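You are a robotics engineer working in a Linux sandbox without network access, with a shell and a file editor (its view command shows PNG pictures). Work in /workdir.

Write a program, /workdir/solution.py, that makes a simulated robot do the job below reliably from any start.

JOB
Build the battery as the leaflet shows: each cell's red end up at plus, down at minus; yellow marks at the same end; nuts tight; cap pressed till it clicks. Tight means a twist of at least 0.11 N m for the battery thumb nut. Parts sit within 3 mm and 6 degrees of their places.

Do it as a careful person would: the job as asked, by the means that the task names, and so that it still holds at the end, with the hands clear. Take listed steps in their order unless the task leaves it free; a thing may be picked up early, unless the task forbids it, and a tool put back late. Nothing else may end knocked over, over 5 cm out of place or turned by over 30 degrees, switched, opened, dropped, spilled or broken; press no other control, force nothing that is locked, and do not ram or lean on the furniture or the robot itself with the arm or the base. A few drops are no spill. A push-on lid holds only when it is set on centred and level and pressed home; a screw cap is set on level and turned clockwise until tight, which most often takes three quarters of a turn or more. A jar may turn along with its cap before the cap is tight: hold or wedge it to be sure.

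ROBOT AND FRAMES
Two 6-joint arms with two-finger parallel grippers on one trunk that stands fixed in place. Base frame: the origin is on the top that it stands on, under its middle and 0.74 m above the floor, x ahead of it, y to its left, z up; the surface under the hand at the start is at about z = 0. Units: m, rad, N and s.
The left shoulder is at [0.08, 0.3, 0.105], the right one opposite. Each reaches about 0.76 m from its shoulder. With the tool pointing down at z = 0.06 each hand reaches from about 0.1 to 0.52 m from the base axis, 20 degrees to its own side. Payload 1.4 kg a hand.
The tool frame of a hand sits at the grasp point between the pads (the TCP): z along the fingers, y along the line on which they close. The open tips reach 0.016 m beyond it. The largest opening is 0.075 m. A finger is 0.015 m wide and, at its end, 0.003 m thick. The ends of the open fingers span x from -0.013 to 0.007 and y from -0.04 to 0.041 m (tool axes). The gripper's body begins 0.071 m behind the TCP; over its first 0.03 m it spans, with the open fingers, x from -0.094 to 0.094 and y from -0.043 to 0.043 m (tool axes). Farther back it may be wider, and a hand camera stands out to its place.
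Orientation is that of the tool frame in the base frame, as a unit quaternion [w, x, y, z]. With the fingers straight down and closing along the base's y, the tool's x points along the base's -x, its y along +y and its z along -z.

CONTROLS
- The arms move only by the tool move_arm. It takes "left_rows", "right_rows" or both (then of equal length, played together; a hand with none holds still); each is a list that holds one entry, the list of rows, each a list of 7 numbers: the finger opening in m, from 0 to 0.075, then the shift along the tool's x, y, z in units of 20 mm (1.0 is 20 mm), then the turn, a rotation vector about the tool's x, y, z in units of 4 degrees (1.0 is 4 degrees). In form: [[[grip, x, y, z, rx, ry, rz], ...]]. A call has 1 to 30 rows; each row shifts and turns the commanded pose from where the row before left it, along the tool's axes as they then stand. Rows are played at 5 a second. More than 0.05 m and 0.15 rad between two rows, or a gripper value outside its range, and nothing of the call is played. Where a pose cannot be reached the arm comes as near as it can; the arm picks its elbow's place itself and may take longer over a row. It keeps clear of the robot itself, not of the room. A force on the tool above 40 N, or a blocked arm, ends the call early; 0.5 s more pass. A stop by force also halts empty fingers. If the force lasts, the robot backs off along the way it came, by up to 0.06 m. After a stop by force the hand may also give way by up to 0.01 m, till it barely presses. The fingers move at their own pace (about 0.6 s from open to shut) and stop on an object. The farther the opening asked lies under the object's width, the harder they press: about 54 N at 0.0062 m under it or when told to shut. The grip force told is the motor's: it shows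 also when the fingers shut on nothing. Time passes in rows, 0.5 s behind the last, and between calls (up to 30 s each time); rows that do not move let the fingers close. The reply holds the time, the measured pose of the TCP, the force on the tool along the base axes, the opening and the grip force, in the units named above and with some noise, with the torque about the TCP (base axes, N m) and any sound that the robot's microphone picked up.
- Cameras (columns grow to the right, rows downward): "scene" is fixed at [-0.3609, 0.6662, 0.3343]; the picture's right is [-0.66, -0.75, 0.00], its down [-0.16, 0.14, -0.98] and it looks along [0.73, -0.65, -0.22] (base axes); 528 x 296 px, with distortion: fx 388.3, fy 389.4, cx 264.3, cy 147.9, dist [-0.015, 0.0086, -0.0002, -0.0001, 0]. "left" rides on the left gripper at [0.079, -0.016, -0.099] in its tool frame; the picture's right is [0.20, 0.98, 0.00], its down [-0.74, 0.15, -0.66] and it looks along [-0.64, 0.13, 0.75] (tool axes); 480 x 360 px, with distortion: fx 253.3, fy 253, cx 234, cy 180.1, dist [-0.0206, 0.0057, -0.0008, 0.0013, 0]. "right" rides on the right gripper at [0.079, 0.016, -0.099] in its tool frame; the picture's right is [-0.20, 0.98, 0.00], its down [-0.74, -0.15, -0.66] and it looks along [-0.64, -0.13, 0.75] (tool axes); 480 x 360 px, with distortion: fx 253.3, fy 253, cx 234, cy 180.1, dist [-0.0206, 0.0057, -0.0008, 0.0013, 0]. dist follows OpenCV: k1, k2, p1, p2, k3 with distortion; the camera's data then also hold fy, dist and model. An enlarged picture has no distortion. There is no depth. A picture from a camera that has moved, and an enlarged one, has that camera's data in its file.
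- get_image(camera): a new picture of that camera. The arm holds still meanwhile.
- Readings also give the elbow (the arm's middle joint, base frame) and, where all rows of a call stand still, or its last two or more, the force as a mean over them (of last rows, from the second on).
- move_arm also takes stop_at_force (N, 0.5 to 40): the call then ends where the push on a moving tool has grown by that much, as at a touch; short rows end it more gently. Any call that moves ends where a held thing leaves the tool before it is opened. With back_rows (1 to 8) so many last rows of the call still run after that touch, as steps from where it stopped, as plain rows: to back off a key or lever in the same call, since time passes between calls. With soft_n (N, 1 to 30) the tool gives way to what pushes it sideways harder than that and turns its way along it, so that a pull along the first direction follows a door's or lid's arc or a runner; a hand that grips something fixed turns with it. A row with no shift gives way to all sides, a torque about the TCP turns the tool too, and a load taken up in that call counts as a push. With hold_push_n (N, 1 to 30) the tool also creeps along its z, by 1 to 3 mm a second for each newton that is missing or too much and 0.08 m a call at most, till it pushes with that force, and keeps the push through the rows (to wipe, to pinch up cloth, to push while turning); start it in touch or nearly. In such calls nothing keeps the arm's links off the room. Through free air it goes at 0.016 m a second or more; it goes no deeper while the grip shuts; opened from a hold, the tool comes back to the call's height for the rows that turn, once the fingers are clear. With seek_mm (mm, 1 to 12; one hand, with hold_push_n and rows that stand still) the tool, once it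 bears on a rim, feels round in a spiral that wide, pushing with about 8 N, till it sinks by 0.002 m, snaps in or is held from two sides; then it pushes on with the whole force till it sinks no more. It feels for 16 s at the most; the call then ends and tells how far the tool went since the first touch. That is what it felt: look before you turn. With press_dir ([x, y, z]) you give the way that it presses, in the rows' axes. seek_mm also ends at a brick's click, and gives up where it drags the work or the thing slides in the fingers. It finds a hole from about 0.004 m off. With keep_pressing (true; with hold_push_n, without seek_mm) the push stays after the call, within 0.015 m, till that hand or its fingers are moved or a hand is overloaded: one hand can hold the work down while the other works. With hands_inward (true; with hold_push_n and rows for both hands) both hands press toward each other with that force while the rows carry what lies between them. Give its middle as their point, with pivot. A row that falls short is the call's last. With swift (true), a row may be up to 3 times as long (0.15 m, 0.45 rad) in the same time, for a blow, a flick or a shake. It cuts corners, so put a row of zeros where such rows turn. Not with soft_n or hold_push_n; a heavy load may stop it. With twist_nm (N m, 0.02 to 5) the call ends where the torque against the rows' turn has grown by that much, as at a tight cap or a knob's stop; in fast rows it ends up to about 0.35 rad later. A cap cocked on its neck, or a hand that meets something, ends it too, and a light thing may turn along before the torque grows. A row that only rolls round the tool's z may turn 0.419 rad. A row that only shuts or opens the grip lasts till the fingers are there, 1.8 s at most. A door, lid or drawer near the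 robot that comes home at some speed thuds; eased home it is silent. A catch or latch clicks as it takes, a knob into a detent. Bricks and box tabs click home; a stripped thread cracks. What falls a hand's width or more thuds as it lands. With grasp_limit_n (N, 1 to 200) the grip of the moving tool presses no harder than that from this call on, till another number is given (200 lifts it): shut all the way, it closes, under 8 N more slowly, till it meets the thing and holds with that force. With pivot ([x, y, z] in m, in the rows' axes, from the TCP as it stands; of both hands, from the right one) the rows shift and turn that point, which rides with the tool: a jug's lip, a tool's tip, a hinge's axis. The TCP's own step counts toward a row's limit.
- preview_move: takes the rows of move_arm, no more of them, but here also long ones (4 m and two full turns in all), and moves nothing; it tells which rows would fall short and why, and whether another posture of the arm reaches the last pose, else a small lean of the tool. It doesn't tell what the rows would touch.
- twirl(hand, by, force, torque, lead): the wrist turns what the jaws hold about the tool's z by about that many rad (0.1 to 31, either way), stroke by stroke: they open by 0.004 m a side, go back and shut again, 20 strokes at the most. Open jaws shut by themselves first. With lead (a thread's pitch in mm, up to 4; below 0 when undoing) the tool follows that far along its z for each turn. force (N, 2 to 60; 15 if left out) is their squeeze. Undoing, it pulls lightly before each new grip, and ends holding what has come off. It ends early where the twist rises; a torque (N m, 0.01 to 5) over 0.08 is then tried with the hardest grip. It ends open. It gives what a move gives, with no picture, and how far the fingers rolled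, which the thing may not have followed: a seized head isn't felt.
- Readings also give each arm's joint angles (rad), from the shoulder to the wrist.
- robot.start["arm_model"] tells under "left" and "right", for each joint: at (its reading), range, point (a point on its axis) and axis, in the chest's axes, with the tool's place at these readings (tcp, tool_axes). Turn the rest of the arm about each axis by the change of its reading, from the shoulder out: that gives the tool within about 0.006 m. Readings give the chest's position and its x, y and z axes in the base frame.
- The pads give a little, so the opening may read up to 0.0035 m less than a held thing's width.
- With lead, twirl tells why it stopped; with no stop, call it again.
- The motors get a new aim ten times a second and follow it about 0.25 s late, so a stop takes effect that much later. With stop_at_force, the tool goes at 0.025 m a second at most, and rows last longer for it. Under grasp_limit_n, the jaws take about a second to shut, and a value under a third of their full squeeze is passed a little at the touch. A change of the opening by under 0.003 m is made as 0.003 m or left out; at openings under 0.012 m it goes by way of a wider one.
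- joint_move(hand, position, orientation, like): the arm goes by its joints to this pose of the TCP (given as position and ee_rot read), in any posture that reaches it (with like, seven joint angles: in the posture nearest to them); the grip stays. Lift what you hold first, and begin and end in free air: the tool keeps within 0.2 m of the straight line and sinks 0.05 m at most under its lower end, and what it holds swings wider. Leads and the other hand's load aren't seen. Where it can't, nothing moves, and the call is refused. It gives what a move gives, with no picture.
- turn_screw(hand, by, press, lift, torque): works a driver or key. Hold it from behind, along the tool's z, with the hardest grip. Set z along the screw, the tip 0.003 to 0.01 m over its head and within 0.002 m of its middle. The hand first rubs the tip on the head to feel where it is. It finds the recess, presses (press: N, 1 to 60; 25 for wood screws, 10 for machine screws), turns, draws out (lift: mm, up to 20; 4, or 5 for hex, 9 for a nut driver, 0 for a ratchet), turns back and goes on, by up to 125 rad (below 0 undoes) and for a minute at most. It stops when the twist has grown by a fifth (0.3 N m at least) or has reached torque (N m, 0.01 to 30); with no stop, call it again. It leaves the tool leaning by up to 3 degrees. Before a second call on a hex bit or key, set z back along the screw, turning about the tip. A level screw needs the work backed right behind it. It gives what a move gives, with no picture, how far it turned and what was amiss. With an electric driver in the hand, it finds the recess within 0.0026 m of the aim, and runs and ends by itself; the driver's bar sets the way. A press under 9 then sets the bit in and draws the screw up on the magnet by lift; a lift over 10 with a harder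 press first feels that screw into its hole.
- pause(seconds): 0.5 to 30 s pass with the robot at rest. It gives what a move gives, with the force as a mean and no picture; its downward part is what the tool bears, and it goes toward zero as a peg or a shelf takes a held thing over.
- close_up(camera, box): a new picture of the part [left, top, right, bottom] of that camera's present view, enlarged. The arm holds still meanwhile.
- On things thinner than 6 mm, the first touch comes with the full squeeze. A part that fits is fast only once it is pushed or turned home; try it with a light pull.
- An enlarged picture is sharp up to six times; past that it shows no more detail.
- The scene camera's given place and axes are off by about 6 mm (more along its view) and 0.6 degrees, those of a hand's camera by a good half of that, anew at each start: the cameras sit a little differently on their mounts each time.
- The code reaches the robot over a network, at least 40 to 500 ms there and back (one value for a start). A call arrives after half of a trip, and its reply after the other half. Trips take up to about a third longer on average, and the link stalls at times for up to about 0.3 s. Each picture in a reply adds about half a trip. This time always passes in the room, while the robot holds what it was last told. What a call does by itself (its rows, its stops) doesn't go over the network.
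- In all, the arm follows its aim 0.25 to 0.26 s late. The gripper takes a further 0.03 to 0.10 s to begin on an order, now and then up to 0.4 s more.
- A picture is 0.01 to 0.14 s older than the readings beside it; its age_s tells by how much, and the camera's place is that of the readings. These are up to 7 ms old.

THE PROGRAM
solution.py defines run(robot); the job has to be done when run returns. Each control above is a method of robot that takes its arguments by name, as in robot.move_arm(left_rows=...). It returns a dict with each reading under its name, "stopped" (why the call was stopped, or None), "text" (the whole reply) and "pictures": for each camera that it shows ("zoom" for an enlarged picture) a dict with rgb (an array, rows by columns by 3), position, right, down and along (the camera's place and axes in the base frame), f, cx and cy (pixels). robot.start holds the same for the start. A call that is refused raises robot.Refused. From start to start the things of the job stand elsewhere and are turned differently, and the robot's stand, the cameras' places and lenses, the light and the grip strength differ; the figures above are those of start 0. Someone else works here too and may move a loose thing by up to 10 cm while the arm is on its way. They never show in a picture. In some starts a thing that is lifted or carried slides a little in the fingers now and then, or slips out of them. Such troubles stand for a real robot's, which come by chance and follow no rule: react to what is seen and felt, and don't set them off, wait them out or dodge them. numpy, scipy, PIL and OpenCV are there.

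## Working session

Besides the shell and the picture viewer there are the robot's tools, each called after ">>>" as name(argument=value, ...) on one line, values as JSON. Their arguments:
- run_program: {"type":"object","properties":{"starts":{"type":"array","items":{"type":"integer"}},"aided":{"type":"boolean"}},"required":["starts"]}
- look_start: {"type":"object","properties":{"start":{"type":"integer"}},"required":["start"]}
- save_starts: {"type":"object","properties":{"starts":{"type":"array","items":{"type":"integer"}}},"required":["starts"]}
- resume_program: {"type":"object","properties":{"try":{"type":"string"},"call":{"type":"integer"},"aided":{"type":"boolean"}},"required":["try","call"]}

Start 0 reads:
t: 0.0
left_position: [0.3976, 0.2962, 0.1094]
left_ee_rot: [-0.011, -0.001, 1.0, -0.002]
left_contact_force: [0.9, -0.1, -0.2]
left_torque: [-0.02, -0.02, 0.0]
left_finger_gap: 0.0751
left_grip_force: 0.0
left_joint angles: [0.007, 0.45, 0.0, 1.337, 1.377, 1.566, 0.009]
left_elbow: [0.1951, 0.2992, 0.3429]
right_position: [0.398, -0.2963, 0.1178]
right_ee_rot: [-0.017, -0.001, 1.0, 0.003]
right_contact_force: [0.4, 0.7, 0.4]
right_torque: [-0.01, -0.03, 0.02]
right_finger_gap: 0.0751
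right_grip_force: 0.1
right_joint angles: [0.007, 0.464, 0.0, 1.285, 1.424, 1.564, 0.005]
right_elbow: [0.1979, -0.2988, 0.3411]
chest position: [0.0001, 0.0, 0.1051]
chest axes: [[1.0, 0.0, 0.0], [0.0, 1.0, 0.0], [0.0, 0.0, 1.0]]
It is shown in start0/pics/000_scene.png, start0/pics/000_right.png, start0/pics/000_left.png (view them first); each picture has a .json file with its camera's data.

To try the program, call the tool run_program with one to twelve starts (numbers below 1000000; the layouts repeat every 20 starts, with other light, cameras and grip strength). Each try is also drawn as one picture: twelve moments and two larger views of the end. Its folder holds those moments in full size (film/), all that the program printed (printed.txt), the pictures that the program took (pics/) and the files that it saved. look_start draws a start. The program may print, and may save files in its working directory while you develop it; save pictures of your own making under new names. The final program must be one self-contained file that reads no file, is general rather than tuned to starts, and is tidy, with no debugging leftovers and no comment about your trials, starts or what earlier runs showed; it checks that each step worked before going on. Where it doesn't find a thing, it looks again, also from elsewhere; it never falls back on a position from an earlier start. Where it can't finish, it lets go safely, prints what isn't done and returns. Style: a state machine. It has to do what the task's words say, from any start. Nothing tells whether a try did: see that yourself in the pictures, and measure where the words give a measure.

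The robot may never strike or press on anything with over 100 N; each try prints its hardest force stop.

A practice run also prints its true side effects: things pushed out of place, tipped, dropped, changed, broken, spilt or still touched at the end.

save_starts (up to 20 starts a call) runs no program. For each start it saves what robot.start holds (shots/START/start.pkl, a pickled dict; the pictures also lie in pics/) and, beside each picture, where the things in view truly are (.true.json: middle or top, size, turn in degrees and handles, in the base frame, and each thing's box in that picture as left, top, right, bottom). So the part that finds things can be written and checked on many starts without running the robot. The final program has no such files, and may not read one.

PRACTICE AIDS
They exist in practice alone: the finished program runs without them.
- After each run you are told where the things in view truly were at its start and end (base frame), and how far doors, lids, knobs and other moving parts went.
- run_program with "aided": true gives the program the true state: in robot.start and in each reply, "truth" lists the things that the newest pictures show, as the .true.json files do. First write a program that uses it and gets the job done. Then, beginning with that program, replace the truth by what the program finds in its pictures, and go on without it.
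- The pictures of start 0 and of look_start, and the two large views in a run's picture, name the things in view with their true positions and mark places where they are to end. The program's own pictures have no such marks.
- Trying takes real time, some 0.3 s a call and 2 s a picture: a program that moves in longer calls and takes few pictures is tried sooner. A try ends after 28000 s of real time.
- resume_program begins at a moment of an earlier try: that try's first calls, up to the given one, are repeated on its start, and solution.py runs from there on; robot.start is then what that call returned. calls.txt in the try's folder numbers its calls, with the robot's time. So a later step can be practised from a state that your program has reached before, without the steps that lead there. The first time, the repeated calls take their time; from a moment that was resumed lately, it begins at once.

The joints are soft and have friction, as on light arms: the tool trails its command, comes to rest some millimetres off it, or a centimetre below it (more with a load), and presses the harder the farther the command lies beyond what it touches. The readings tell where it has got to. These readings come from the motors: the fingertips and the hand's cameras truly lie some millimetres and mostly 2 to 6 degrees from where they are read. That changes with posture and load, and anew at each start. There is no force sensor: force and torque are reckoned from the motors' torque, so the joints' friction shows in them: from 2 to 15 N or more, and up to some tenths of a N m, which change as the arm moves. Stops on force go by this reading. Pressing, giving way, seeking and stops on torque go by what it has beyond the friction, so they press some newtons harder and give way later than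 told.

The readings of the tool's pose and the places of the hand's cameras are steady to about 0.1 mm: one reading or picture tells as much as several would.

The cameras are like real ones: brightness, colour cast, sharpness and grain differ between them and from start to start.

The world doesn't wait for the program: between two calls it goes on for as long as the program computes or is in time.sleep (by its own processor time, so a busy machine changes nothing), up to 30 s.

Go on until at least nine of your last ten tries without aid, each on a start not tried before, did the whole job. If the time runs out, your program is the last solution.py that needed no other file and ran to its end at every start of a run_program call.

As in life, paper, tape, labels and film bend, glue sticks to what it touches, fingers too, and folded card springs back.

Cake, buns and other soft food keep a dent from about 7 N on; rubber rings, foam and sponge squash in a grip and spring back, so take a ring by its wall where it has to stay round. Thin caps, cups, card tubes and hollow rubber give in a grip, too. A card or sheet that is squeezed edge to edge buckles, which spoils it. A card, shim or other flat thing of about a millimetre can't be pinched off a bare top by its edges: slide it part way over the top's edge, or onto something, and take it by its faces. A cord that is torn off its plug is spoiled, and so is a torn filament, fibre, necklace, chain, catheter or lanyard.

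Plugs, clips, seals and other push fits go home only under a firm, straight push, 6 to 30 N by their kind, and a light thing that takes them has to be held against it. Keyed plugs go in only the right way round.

```bash
cd /workdir; ls -laR . | head -50; cat start0/pics/*.json; nproc; free -g; python3 -c "import cv2, scipy, numpy; print(cv2.__version__, scipy.__version__, numpy.__version__)"
```

```text
.:
total 16
drwxr-xr-x  4 agent agent 4096 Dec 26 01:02 .
drwxr-xr-x 22 root  root  4096 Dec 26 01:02 ..
drwxr-xr-x  2 agent agent 4096 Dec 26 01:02 pics
drwxr-xr-x  3 agent agent 4096 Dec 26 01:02 start0

./pics:
total 8
drwxr-xr-x 2 agent agent 4096 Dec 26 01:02 .
drwxr-xr-x 4 agent agent 4096 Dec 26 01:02 ..

./start0:
total 12
drwxr-xr-x 3 agent agent 4096 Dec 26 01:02 .
drwxr-xr-x 4 agent agent 4096 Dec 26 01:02 ..
drwxr-xr-x 2 agent agent 4096 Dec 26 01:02 pics

./start0/pics:
total 636
drwxr-xr-x 2 agent agent   4096 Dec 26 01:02 .
drwxr-xr-x 3 agent agent   4096 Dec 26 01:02 ..
-rw-r--r-- 1 agent agent    277 Jan  1  1970 000_left.json
-rw-r--r-- 1 agent agent 183262 Jan  1  1970 000_left.png
-rw-r--r-- 1 agent agent    278 Jan  1  1970 000_right.json
-rw-r--r-- 1 agent agent 209702 Jan  1  1970 000_right.png
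-rw-r--r-- 1 agent agent    278 Jan  1  1970 000_scene.json
-rw-r--r-- 1 agent agent 233156 Jan  1  1970 000_scene.png
{"position": [0.3215, 0.2806, 0.211], "right": [-0.2034, 0.9791, -0.0021], "down": [0.7516, 0.1575, 0.6405], "along": [0.6275, 0.1288, -0.7679], "f": 253.3, "cx": 234.0, "cy": 180.1, "fy": 253.0, "dist": [-0.0206, 0.0057, -0.0008, 0.0013, 0], "model": "radial", "age_s": 0.023}{"position": [0.3218, -0.281, 0.2194], "right": [0.202, 0.9794, -0.0012], "down": [0.7587, -0.1556, 0.6326], "along": [0.6194, -0.1286, -0.7745], "f": 253.3, "cx": 234.0, "cy": 180.1, "fy": 253.0, "dist": [-0.0206, 0.0057, -0.0008, 0.0013, 0], "model": "radial", "age_s": 0.034}{"position": [-0.3609, 0.6662, 0.3343], "right": [-0.6612, -0.7502, 0.0], "down": [-0.1631, 0.1438, -0.9761], "along": [0.7323, -0.6454, -0.2174], "f": 388.3, "cx": 264.3, "cy": 147.9, "fy": 389.4, "dist": [-0.015, 0.0086, -0.0002, -0.0001, 0], "model": "radial", "age_s": 0.03}2
               total        used        free      shared  buff/cache   available
Mem:               3           0           3           0           0           3
Swap:              0           0           0
4.12.0 1.16.1 2.3.5
```

View /workdir/start0/pics/000_scene.png

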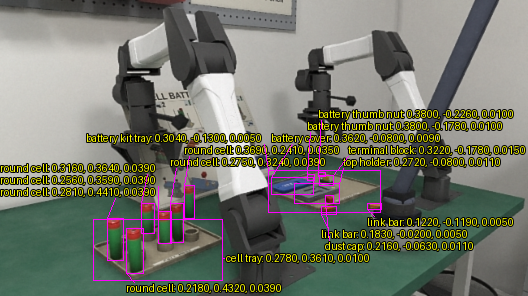

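View /workdir/start0/pics/000_right.png

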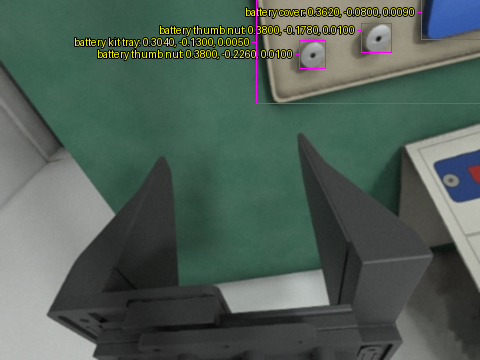

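View /workdir/start0/pics/000_left.png

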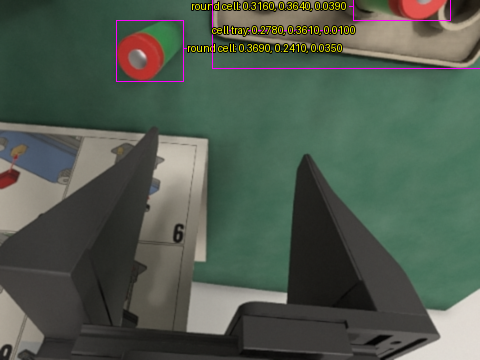

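>>> save_starts(starts=[0,1,2,3,4,5,6,7,8,9,10,11,12,13,14,15,16,17,18,19])

```text
shots/0: start.pkl, pics/000_scene.true.json, pics/000_right.true.json, pics/000_left.true.json
shots/1: start.pkl, pics/000_scene.true.json, pics/000_right.true.json, pics/000_left.true.json
shots/2: start.pkl, pics/000_scene.true.json, pics/000_right.true.json, pics/000_left.true.json
shots/3: start.pkl, pics/000_scene.true.json, pics/000_right.true.json, pics/000_left.true.json
shots/4: start.pkl, pics/000_scene.true.json, pics/000_right.true.json, pics/000_left.true.json
shots/5: start.pkl, pics/000_scene.true.json, pics/000_right.true.json, pics/000_left.true.json
shots/6: start.pkl, pics/000_scene.true.json, pics/000_right.true.json, pics/000_left.true.json
shots/7: start.pkl, pics/000_scene.true.json, pics/000_right.true.json, pics/000_left.true.json
shots/8: start.pkl, pics/000_scene.true.json, pics/000_right.true.json, pics/000_left.true.json
shots/9: start.pkl, pics/000_scene.true.json, pics/000_right.true.json, pics/000_left.true.json
shots/10: start.pkl, pics/000_scene.true.json, pics/000_right.true.json, pics/000_left.true.json
shots/11: start.pkl, pics/000_scene.true.json, pics/000_right.true.json, pics/000_left.true.json
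shots/12: start.pkl, pics/000_scene.true.json, pics/000_right.true.json, pics/000_left.true.json
shots/13: start.pkl, pics/000_scene.true.json, pics/000_right.true.json, pics/000_left.true.json
shots/14: start.pkl, pics/000_scene.true.json, pics/000_right.true.json, pics/000_left.true.json
shots/15: start.pkl, pics/000_scene.true.json, pics/000_right.true.json, pics/000_left.true.json
shots/16: start.pkl, pics/000_scene.true.json, pics/000_right.true.json, pics/000_left.true.json
shots/17: start.pkl, pics/000_scene.true.json, pics/000_right.true.json, pics/000_left.true.json
shots/18: start.pkl, pics/000_scene.true.json, pics/000_right.true.json, pics/000_left.true.json
shots/19: start.pkl, pics/000_scene.true.json, pics/000_right.true.json, pics/000_left.true.json
```

>>> look_start(start=1)

```text
t: 0.0
left_position: [0.3974, 0.2963, 0.1027]
left_ee_rot: [-0.011, 0.001, 1.0, -0.002]
left_contact_force: [-0.3, 0.1, 0.1]
left_torque: [-0.04, -0.01, 0.02]
left_finger_gap: 0.0749
left_grip_force: 0.0
left_joint angles: [0.007, 0.449, 0.0, 1.367, 1.349, 1.567, 0.007]
left_elbow: [0.195, 0.299, 0.3429]
right_position: [0.3978, -0.2966, 0.1178]
right_ee_rot: [-0.017, -0.007, 1.0, 0.003]
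right_contact_force: [0.1, -0.3, 1.2]
right_torque: [-0.03, -0.02, 0.02]
right_finger_gap: 0.0749
right_grip_force: 0.0
right_joint angles: [0.007, 0.466, 0.0, 1.285, 1.428, 1.564, -0.007]
right_elbow: [0.198, -0.2988, 0.341]
chest position: [0.0001, 0.0, 0.105]
chest axes: [[1.0, 0.0, 0.0], [0.0, 1.0, 0.0], [0.0, 0.0, 1.0]]
pictures: runs/002_start1/pics/000_scene.png, runs/002_start1/pics/000_right.png, runs/002_start1/pics/000_left.png
```

```bash
cd /workdir; ls -R shots/0 runs; cat shots/0/pics/000_scene.true.json; echo; cat shots/0/pics/000_right.true.json; python3 -c "
import pickle
s=pickle.load(open('shots/0/start.pkl','rb'))
for k,v in s.items():
    if k=='pictures':
        for c,p in v.items(): print(c,{a:(b if a!='rgb' else b.shape) for a,b in p.items()})
    else: print(k,repr(v))
"
```

```text
runs:
002_start1

runs/002_start1:
pics

runs/002_start1/pics:
000_left.json
000_left.png
000_right.json
000_right.png
000_scene.json
000_scene.png

shots/0:
pics
start.pkl

shots/0/pics:
000_left.json
000_left.png
000_left.true.json
000_right.json
000_right.png
000_right.true.json
000_scene.json
000_scene.png
000_scene.true.json
{"time_s": 0.0, "things": [{"name": "round cell", "centre": [0.218, 0.432, 0.039], "size": [0.021, 0.021, 0.07], "yaw": 145.0, "tilt": 0, "foot_top_z": [0.004, 0.074], "box": [126, 228, 143, 273]}, {"name": "round cell", "centre": [0.281, 0.441, 0.039], "size": [0.021, 0.021, 0.07], "yaw": -111.0, "tilt": 0, "foot_top_z": [0.004, 0.074], "box": [107, 218, 123, 260]}, {"name": "round cell", "centre": [0.256, 0.359, 0.039], "size": [0.021, 0.021, 0.07], "yaw": -85.0, "tilt": 0, "foot_top_z": [0.004, 0.074], "box": [158, 211, 171, 243]}, {"name": "round cell", "centre": [0.316, 0.364, 0.039], "size": [0.021, 0.021, 0.07], "yaw": -85.0, "tilt":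 0, "foot_top_z": [0.004, 0.074], "box": [141, 203, 154, 233]}, {"name": "round cell", "centre": [0.275, 0.324, 0.039], "size": [0.021, 0.021, 0.07], "yaw": 21.0, "tilt": 0, "foot_top_z": [0.004, 0.074], "box": [170, 203, 183, 242]}, {"name": "round cell", "centre": [0.369, 0.241, 0.035], "size": [0.021, 0.021, 0.07], "yaw": -107.0, "tilt": 0, "foot_top_z": [0.0, 0.07], "box": [184, 185, 194, 218]}, {"name": "link bar", "centre": [0.122, -0.119, 0.005], "size": [0.038, 0.011, 0.01], "yaw": -138.0, "tilt": 0, "foot_top_z": [0.0, 0.01], "box": [367, 203, 381, 209]}, {"name": "link bar", "centre": [0.183, -0.02, 0.005], "size": [0.038, 0.011, 0.01], "yaw": -99.0, "tilt": 0, "foot_top_z": [0.0, 0.01], "box": [321, 206, 336, 214]}, {"name": "top holder", "centre": [0.272, -0.08, 0.011], "size": [0.124, 0.058, 0.014], "yaw": -90.0, "tilt": 0, "foot_top_z": [0.004, 0.018], "box": [294, 183, 339, 203]}, {"name": "terminal block", "centre": [0.322, -0.178, 0.015], "size": [0.016, 0.042, 0.022], "yaw": -90.0, "tilt": 0, "foot_top_z": [0.004, 0.026], "box": [319, 175, 333, 185]}, {"name": "battery cover", "centre": [0.362, -0.08, 0.009], "size": [0.124, 0.058, 0.01], "yaw": -90.0, "tilt": 0, "foot_top_z": [0.004, 0.014], "box": [271, 177, 313, 194]}, {"name": "battery thumb nut", "centre": [0.38, -0.178, 0.01], "size": [0.017, 0.017, 0.012], "yaw": -90.0, "tilt": 0, "foot_top_z": [0.004, 0.016], "box": [307, 174, 314, 180]}, {"name": "battery thumb nut", "centre": [0.38, -0.226, 0.01], "size": [0.017, 0.017, 0.012], "yaw": -90.0, "tilt": 0, "foot_top_z": [0.004, 0.016], "box": [318, 172, 325, 176]}, {"name": "dust cap", "centre": [0.216, -0.063, 0.011], "size": [0.014, 0.022, 0.013], "yaw": 70.0, "tilt": 0, "foot_top_z": [0.004, 0.017], "box": [325, 195, 333, 203]}, {"name": "cell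 tray", "centre": [0.278, 0.361, 0.01], "size": [0.19, 0.15, 0.02], "yaw": -85.0, "tilt": 0, "foot_top_z": [0.0, 0.02], "box": [93, 219, 222, 280]}, {"name": "battery kit tray", "centre": [0.304, -0.13, 0.005], "size": [0.26, 0.22, 0.01], "yaw": -90.0, "tilt": 0, "foot_top_z": [0.0, 0.01], "box": [268, 170, 380, 212]}]}
{"time_s": 0.0, "things": [{"name": "round cell", "centre": [0.218, 0.432, 0.039], "size": [0.021, 0.021, 0.07], "yaw": 145.0, "tilt": 0, "foot_top_z": [0.004, 0.074]}, {"name": "round cell", "centre": [0.281, 0.441, 0.039], "size": [0.021, 0.021, 0.07], "yaw": -111.0, "tilt": 0, "foot_top_z": [0.004, 0.074]}, {"name": "round cell", "centre": [0.256, 0.359, 0.039], "size": [0.021, 0.021, 0.07], "yaw": -85.0, "tilt": 0, "foot_top_z": [0.004, 0.074]}, {"name": "round cell", "centre": [0.316, 0.364, 0.039], "size": [0.021, 0.021, 0.07], "yaw": -85.0, "tilt": 0, "foot_top_z": [0.004, 0.074]}, {"name": "round cell", "centre": [0.275, 0.324, 0.039], "size": [0.021, 0.021, 0.07], "yaw": 21.0, "tilt": 0, "foot_top_z": [0.004, 0.074]}, {"name": "round cell", "centre": [0.369, 0.241, 0.035], "size": [0.021, 0.021, 0.07], "yaw": -107.0, "tilt": 0, "foot_top_z": [0.0, 0.07]}, {"name": "link bar", "centre": [0.122, -0.119, 0.005], "size": [0.038, 0.011, 0.01], "yaw": -138.0, "tilt": 0, "foot_top_z": [0.0, 0.01]}, {"name": "link bar", "centre": [0.183, -0.02, 0.005], "size": [0.038, 0.011, 0.01], "yaw": -99.0, "tilt": 0, "foot_top_z": [0.0, 0.01]}, {"name": "top holder", "centre": [0.272, -0.08, 0.011], "size": [0.124, 0.058, 0.014], "yaw": -90.0, "tilt": 0, "foot_top_z": [0.004, 0.018]}, {"name": "terminal block", "centre": [0.322, -0.178, 0.015], "size": [0.016, 0.042, 0.022], "yaw": -90.0, "tilt": 0, "foot_top_z": [0.004, 0.026]}, {"name": "battery cover", "centre":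 [0.362, -0.08, 0.009], "size": [0.124, 0.058, 0.01], "yaw": -90.0, "tilt": 0, "foot_top_z": [0.004, 0.014], "box": [421, -6, 484, 39]}, {"name": "battery thumb nut", "centre": [0.38, -0.178, 0.01], "size": [0.017, 0.017, 0.012], "yaw": -90.0, "tilt": 0, "foot_top_z": [0.004, 0.016], "box": [361, 23, 391, 52]}, {"name": "battery thumb nut", "centre": [0.38, -0.226, 0.01], "size": [0.017, 0.017, 0.012], "yaw": -90.0, "tilt": 0, "foot_top_z": [0.004, 0.016], "box": [299, 40, 325, 68]}, {"name": "dust cap", "centre": [0.216, -0.063, 0.011], "size": [0.014, 0.022, 0.013], "yaw": 70.0, "tilt": 0, "foot_top_z": [0.004, 0.017]}, {"name": "cell tray", "centre": [0.278, 0.361, 0.01], "size": [0.19, 0.15, 0.02], "yaw": -85.0, "tilt": 0, "foot_top_z": [0.0, 0.02]}, {"name": "battery kit tray", "centre": [0.304, -0.13, 0.005], "size": [0.26, 0.22, 0.01], "yaw": -90.0, "tilt": 0, "foot_top_z": [0.0, 0.01], "box": [256, -7, 484, 103]}]}stopped None
text 't: 0.0\nleft_position: [0.3976, 0.2962, 0.1094]\nleft_ee_rot: [-0.011, -0.001, 1.0, -0.002]\nleft_contact_force: [0.9, -0.1, -0.2]\nleft_torque: [-0.02, -0.02, 0.0]\nleft_finger_gap: 0.0751\nleft_grip_force: 0.0\nleft_joint angles: [0.007, 0.45, 0.0, 1.337, 1.377, 1.566, 0.009]\nleft_elbow: [0.1951, 0.2992, 0.3429]\nright_position: [0.398, -0.2963, 0.1178]\nright_ee_rot: [-0.017, -0.001, 1.0, 0.003]\nright_contact_force: [0.4, 0.7, 0.4]\nright_torque: [-0.01, -0.03, 0.02]\nright_finger_gap: 0.0751\nright_grip_force: 0.1\nright_joint angles: [0.007, 0.464, 0.0, 1.285, 1.424, 1.564, 0.005]\nright_elbow: [0.1979, -0.2988, 0.3411]\nchest position: [0.0001, 0.0, 0.1051]\nchest axes: [[1.0, 0.0, 0.0], [0.0, 1.0, 0.0], [0.0, 0.0, 1.0]]'
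t 0.0
left_position [0.3976, 0.2962, 0.1094]
left_ee_rot [-0.011, -0.001, 1.0, -0.002]
left_contact_force [0.9, -0.1, -0.2]
left_torque [-0.02, -0.02, 0.0]
left_finger_gap 0.0751
left_grip_force 0.0
left_joint angles [0.007, 0.45, 0.0, 1.337, 1.377, 1.566, 0.009]
left_elbow [0.1951, 0.2992, 0.3429]
right_position [0.398, -0.2963, 0.1178]
right_ee_rot [-0.017, -0.001, 1.0, 0.003]
right_contact_force [0.4, 0.7, 0.4]
right_torque [-0.01, -0.03, 0.02]
right_finger_gap 0.0751
right_grip_force 0.1
right_joint angles [0.007, 0.464, 0.0, 1.285, 1.424, 1.564, 0.005]
right_elbow [0.1979, -0.2988, 0.3411]
chest position [0.0001, 0.0, 0.1051]
chest axes [[1.0, 0.0, 0.0], [0.0, 1.0, 0.0], [0.0, 0.0, 1.0]]
scene {'position': array([-0.3609,  0.6662,  0.3343]), 'right': array([-0.6612, -0.7502,  0.    ]), 'down': array([-0.1631,  0.1438, -0.9761]), 'along': array([ 0.7323, -0.6454, -0.2174]), 'f': 388.3, 'cx': 264.3, 'cy': 147.9, 'fy': 389.4, 'dist': array([-0.015 ,  0.0086, -0.0002, -0.0001,  0.    ]), 'model': 'radial', 'age_s': 0.03, 'rgb': (296, 528, 3)}
right {'position': array([ 0.3218, -0.281 ,  0.2194]), 'right': array([ 0.202 ,  0.9794, -0.0012]), 'down': array([ 0.7587, -0.1556,  0.6326]), 'along': array([ 0.6194, -0.1286, -0.7745]), 'f': 253.3, 'cx': 234.0, 'cy': 180.1, 'fy': 253.0, 'dist': array([-0.0206,  0.0057, -0.0008,  0.0013,  0.    ]), 'model': 'radial', 'age_s': 0.034, 'rgb': (360, 480, 3)}
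left {'position': array([0.3215, 0.2806, 0.211 ]), 'right': array([-0.2034,  0.9791, -0.0021]), 'down': array([0.7516, 0.1575, 0.6405]), 'along': array([ 0.6275,  0.1288, -0.7679]), 'f': 253.3, 'cx': 234.0, 'cy': 180.1, 'fy': 253.0, 'dist': array([-0.0206,  0.0057, -0.0008,  0.0013,  0.    ]), 'model': 'radial', 'age_s': 0.023, 'rgb': (360, 480, 3)}
arm_model {'left': {'at': [0.00663, 0.44995, 0.0, 1.33657, 1.37689, 1.56486, 0.00803], 'range': [[-2.58309, 3.01942], [-1.53589, 2.05949], [0.0, 0.0], [0.03491, 3.05433], [-1.53589, 1.53589], [0.03491, 3.10669], [-2.05949, 2.05949]], 'point': [[0.06, 0.3, -0.0409], [0.08, 0.2998, 0.0], [0.08, 0.2998, 0.0], [0.1948, 0.2991, 0.2378], [0.447, 0.2974, 0.2439], [0.4849, 0.2972, 0.1691], [0.4446, 0.2972, 0.1346]], 'axis': [[0.0, 0.0, -1.0], [0.0066, 1.0, 0.0], [0.0, 0.0, 0.0], [0.0066, 1.0, 0.0], [0.0066, 1.0, 0.0], [0.9997, -0.0066, -0.0218], [0.0219, 0.0058, 0.9997]], 'slides': [False, False, False, False, False, False, False], 'tcp': [0.3977, 0.2964, 0.0046], 'tool_axes': [[-0.9998, -0.0014, 0.0219], [-0.0015, 1.0, -0.0057], [-0.0219, -0.0058, -0.9997]]}, 'right': {'at': [0.00716, 0.46443, 0.0, 1.28491, 1.42489, 1.56451, 0.00559], 'range': [[-2.58309, 3.01942], [-1.53589, 2.05949], [0.0, 0.0], [0.03491, 3.05433], [-1.53589, 1.53589], [0.03491, 3.10669], [-2.05949, 2.05949]], 'point': [[0.06, -0.3, -0.0409], [0.08, -0.2998, 0.0], [0.08, -0.2998, 0.0], [0.1983, -0.299, 0.2361], [0.45, -0.2972, 0.2516], [0.4871, -0.2969, 0.1763], [0.4464, -0.297, 0.1423]], 'axis': [[0.0, 0.0, 1.0], [-0.0072, 1.0, 0.0], [0.0, 0.0, 0.0], [-0.0072, 1.0, 0.0], [-0.0072, 1.0, 0.0], [-0.9994, -0.0072, 0.0326], [-0.0327, 0.006, -0.9994]], 'slides': [False, False, False, False, False, False, False], 'tcp': [0.3982, -0.2963, 0.0129], 'tool_axes': [[-0.9995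, -0.0017, 0.0327], [-0.0015, 1.0, 0.0061], [-0.0327, 0.006, -0.9994]]}}
```

View /workdir/runs/002_start1/pics/000_scene.png

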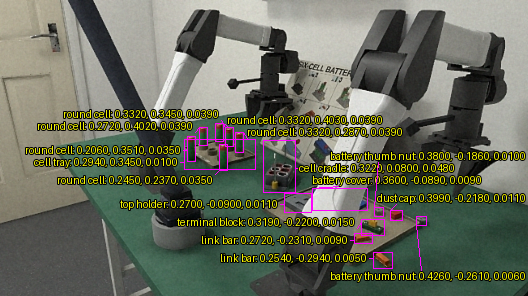

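```bash
cd /workdir; mkdir -p tmp; cat > tmp/mont.py <<'E'
import pickle, numpy as np, cv2, json
for cam,cols in (('scene',3),('left',4),('right',4)):
    ims=[]
    for i in range(20):
        s=pickle.load(open(f'shots/{i}/start.pkl','rb'))
        im=s['pictures'][cam]['rgb'][:,:,::-1].copy()
        cv2.putText(im,str(i),(5,20),0,0.7,(0,255,255),2)
        ims.append(im)
    print(set(im.shape for im in ims))
    for part in range(2):
        sub=ims[part*12:(part+1)*12]
        while len(sub)%cols: sub.append(np.zeros_like(sub[0]))
        cv2.imwrite(f'tmp/{cam}{part}.png',np.vstack([np.hstack(sub[r:r+cols]) for r in range(0,len(sub),cols)]))
for i in range(20):
    s=pickle.load(open(f'shots/{i}/start.pkl','rb'))
    th={}
    for cam in ('scene','left','right'):
        for t in json.load(open(f'shots/{i}/pics/000_{cam}.true.json'))['things']:
            th[(t['name'],tuple(t['centre']))]=t
    print('---',i,s['pictures']['scene']['position'],s['left_position'],s['right_position'],s['chest position'], s['pictures']['left']['f'])
    for k in sorted(th):
        t=th[k]; print('  ',t['name'],t['centre'],t['size'] if i<1 or t['name'] in('cell cradle',) else '',t['yaw'],t['tilt'] or '',{a:b for a,b in t.items() if a not in('name','centre','size','yaw','tilt','foot_top_z','box')} or '')
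E
python3 tmp/mont.py > tmp/truth.txt; head -130 tmp/truth.txt
```

```text
{(296, 528, 3)}
{(360, 480, 3)}
{(360, 480, 3)}
--- 0 [-0.3609  0.6662  0.3343] [0.3976, 0.2962, 0.1094] [0.398, -0.2963, 0.1178] [0.0001, 0.0, 0.1051] 253.3
   battery cover [0.362, -0.08, 0.009] [0.124, 0.058, 0.01] -90.0  
   battery kit tray [0.304, -0.13, 0.005] [0.26, 0.22, 0.01] -90.0  
   battery thumb nut [0.38, -0.226, 0.01] [0.017, 0.017, 0.012] -90.0  
   battery thumb nut [0.38, -0.178, 0.01] [0.017, 0.017, 0.012] -90.0  
   cell tray [0.278, 0.361, 0.01] [0.19, 0.15, 0.02] -85.0  
   dust cap [0.216, -0.063, 0.011] [0.014, 0.022, 0.013] 70.0  
   link bar [0.122, -0.119, 0.005] [0.038, 0.011, 0.01] -138.0  
   link bar [0.183, -0.02, 0.005] [0.038, 0.011, 0.01] -99.0  
   round cell [0.218, 0.432, 0.039] [0.021, 0.021, 0.07] 145.0  
   round cell [0.256, 0.359, 0.039] [0.021, 0.021, 0.07] -85.0  
   round cell [0.275, 0.324, 0.039] [0.021, 0.021, 0.07] 21.0  
   round cell [0.281, 0.441, 0.039] [0.021, 0.021, 0.07] -111.0  
   round cell [0.316, 0.364, 0.039] [0.021, 0.021, 0.07] -85.0  
   round cell [0.369, 0.241, 0.035] [0.021, 0.021, 0.07] -107.0  
   terminal block [0.322, -0.178, 0.015] [0.016, 0.042, 0.022] -90.0  
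   top holder [0.272, -0.08, 0.011] [0.124, 0.058, 0.014] -90.0  
--- 1 [-0.2634 -0.6418  0.4319] [0.3974, 0.2963, 0.1027] [0.3978, -0.2966, 0.1178] [0.0001, 0.0, 0.105] 253.3
   battery cover [0.36, -0.089, 0.009]  -89.0  
   battery thumb nut [0.38, -0.186, 0.01]  -89.0  
   battery thumb nut [0.426, -0.261, 0.006]  -143.0  
   cell cradle [0.322, 0.08, 0.048] [0.124, 0.058, 0.096] -144.0  
   cell tray [0.294, 0.345, 0.01]  -90.0  
   dust cap [0.399, -0.218, 0.011]  -100.0  
   link bar [0.254, -0.294, 0.005]  79.0  
   link bar [0.272, -0.231, 0.009]  -20.0  
   round cell [0.206, 0.351, 0.035]  69.0  
   round cell [0.245, 0.237, 0.035]  125.0  
   round cell [0.272, 0.402, 0.039]  -90.0  
   round cell [0.332, 0.287, 0.039]  -90.0  
   round cell [0.332, 0.345, 0.039]  -90.0  
   round cell [0.332, 0.403, 0.039]  -90.0  
   terminal block [0.319, -0.22, 0.015]  -170.0  
   top holder [0.27, -0.09, 0.011]  -89.0  
--- 2 [-0.3662 -0.5195  0.483 ] [0.1912, 0.6284, 0.1172] [0.3986, -0.2966, 0.1268] [0.0, 0.0, 0.105] 253.3
   battery cover [0.353, -0.026, 0.009]  -84.0  
   battery kit tray [0.301, -0.082, 0.005]  -84.0  
   battery thumb nut [0.382, -0.122, 0.01]  -84.0  
   battery thumb nut [0.387, -0.169, 0.01]  -84.0  
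   cell cradle [0.284, 0.196, 0.048] [0.124, 0.058, 0.096] 99.0  
   cell tray [0.294, 0.395, 0.01]  -90.0  
   dust cap [0.268, -0.129, 0.011]  -13.0  
   link bar [0.131, -0.076, 0.005]  81.0  
   round cell [0.207, 0.36, 0.035]  134.0  
   round cell [0.233, 0.413, 0.039]  -27.0  
   round cell [0.272, 0.338, 0.039]  -90.0  
   round cell [0.332, 0.338, 0.039]  -90.0  
   round cell [0.332, 0.395, 0.039]  -90.0  
   round cell [0.332, 0.453, 0.039]  -90.0  
   terminal block [0.324, -0.128, 0.015]  -84.0  
   top holder [0.264, -0.036, 0.011]  -84.0  
--- 3 [-0.2717  0.675   0.4406] [0.3975, 0.2962, 0.1093] [0.3975, -0.2964, 0.1177] [0.0001, -0.0001, 0.1049] 253.3
   battery cover [0.353, -0.072, 0.009]  -91.0  
   battery thumb nut [0.206, -0.088, 0.01]  120.0  
   battery thumb nut [0.413, -0.171, 0.006]  -76.0  
   cell cradle [0.303, 0.11, 0.048] [0.124, 0.058, 0.096] -113.0  
   cell tray [0.294, 0.345, 0.01]  -90.0  
   dust cap [0.342, -0.237, 0.011]  118.0  
   link bar [0.142, -0.207, 0.005]  -82.0  
   link bar [0.287, -0.227, 0.009]  -128.0  
   round cell [0.246, 0.343, 0.039]  -111.0  
   round cell [0.272, 0.288, 0.039]  -90.0  
   round cell [0.272, 0.403, 0.039]  -90.0  
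   round cell [0.298, 0.335, 0.039]  65.0  
   round cell [0.332, 0.288, 0.039]  -90.0  
   round cell [0.332, 0.403, 0.039]  -90.0  
   terminal block [0.362, -0.193, 0.015]  -123.0  
   top holder [0.263, -0.07, 0.011]  -91.0  
--- 4 [-0.3185  0.7266  0.3885] [0.3979, 0.2972, 0.1266] [0.3978, -0.2964, 0.1181] [0.0001, 0.0, 0.1051] 253.3
   battery cover [0.362, -0.08, 0.009]  -90.0  
   battery leaflet [0.507, 0.238, 0.133]  -83.0  
   battery thumb nut [0.368, -0.224, 0.01]  138.0  
   battery thumb nut [0.425, -0.207, 0.006]  -102.0  
   cell cradle [0.272, 0.072, 0.048] [0.124, 0.058, 0.096] -156.0  
   dust cap [0.272, -0.18, 0.011]  -142.0  
   link bar [0.189, -0.268, 0.005]  -48.0  
   link bar [0.423, -0.269, 0.005]  -103.0  
   round cell [0.254, 0.29, 0.039]  -91.0  
   round cell [0.255, 0.347, 0.039]  -91.0  
   round cell [0.257, 0.405, 0.039]  -91.0  
   round cell [0.291, 0.4, 0.039]  87.0  
   round cell [0.296, 0.362, 0.039]  -38.0  
   round cell [0.314, 0.288, 0.039]  -91.0  
   terminal block [0.257, -0.222, 0.015]  119.0  
   top holder [0.251, -0.068, 0.011]  -93.0  
--- 5 [0.1392 0.9064 0.322 ] [0.3972, 0.2968, 0.1103] [0.3975, -0.2974, 0.119] [0.0001, 0.0, 0.105] 253.3
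   battery cover [0.362, -0.08, 0.009]  -90.0  
   battery thumb nut [0.38, -0.178, 0.01]  -90.0  
   battery thumb nut [0.419, -0.265, 0.008]  15.0 19 
   cell cradle [0.295, 0.123, 0.048] [0.124, 0.058, 0.096] -22.0  
   cell tray [0.294, 0.345, 0.01]  -90.0  
   dust cap [0.382, -0.229, 0.011]  81.0  
   link bar [0.142, -0.229, 0.005]  21.0  
   link bar [0.268, -0.198, 0.009]  -90.0  
   round cell [0.238, 0.408, 0.039]  106.0  
   round cell [0.242, 0.343, 0.039]  129.0  
   round cell [0.248, 0.298, 0.039]  -112.0  
   round cell [0.332, 0.288, 0.039]  -90.0  
   round cell [0.332, 0.345, 0.039]  -90.0  
   round cell [0.348, 0.384, 0.039]  123.0  
   terminal block [0.322, -0.178, 0.015]  -90.0  
   top holder [0.272, -0.08, 0.011]  -90.0  
--- 6 [-0.0175 -0.003   1.0769] [0.1978, 0.626, 0.1093] [0.3974, -0.297, 0.1188] [-0.0, 0.0002, 0.1051] 253.3
   battery cover [0.362, -0.03, 0.009]  -90.0  
   battery thumb nut [0.399, -0.118, 0.01]  -127.0  
   battery thumb nut [0.401, -0.177, 0.01]  -52.0  
   cell cradle [0.262, 0.163, 0.048] [0.124, 0.058, 0.096] 28.0  
   cell tray [0.294, 0.395, 0.01]  -90.0  
   dust cap [0.339, -0.156, 0.011]  -102.0  
   link bar [0.138, -0.088, 0.005]  -4.0  
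   link bar [0.278, -0.165, 0.009]  140.0  
   round cell [0.247, 0.463, 0.039]  172.0  
   round cell [0.272, 0.338, 0.039]  -90.0  
   round cell [0.272, 0.395, 0.039]  -90.0  
   round cell [0.332, 0.338, 0.039]  -90.0  
   round cell [0.332, 0.395, 0.039]  -90.0  
   round cell [0.339, 0.477, 0.04]  -79.0 1 
   terminal block [0.208, 0.017, 0.015]  174.0  
   top holder [0.272, -0.03, 0.011]  -90.0  
--- 7 [-0.0098  0.8581  0.3123] [0.3982, 0.2965, 0.106] [0.3997, -0.2969, 0.1265] [0.0, -0.0, 0.1052] 253.3
   battery cover [0.345, -0.077, 0.009]  -84.0  
   battery kit tray [0.293, -0.133, 0.005]  -84.0  
   battery leaflet [0.554, 0.191, 0.133]  -88.0  
   battery thumb nut [0.37, -0.265, 0.006]  72.0  
   cell cradle [0.294, 0.104, 0.048] [0.124, 0.058, 0.096] 150.0  
   cell tray [0.32, 0.349, 0.01]  -92.0  
   dust cap [0.42, -0.203, 0.007]  -166.0  
```

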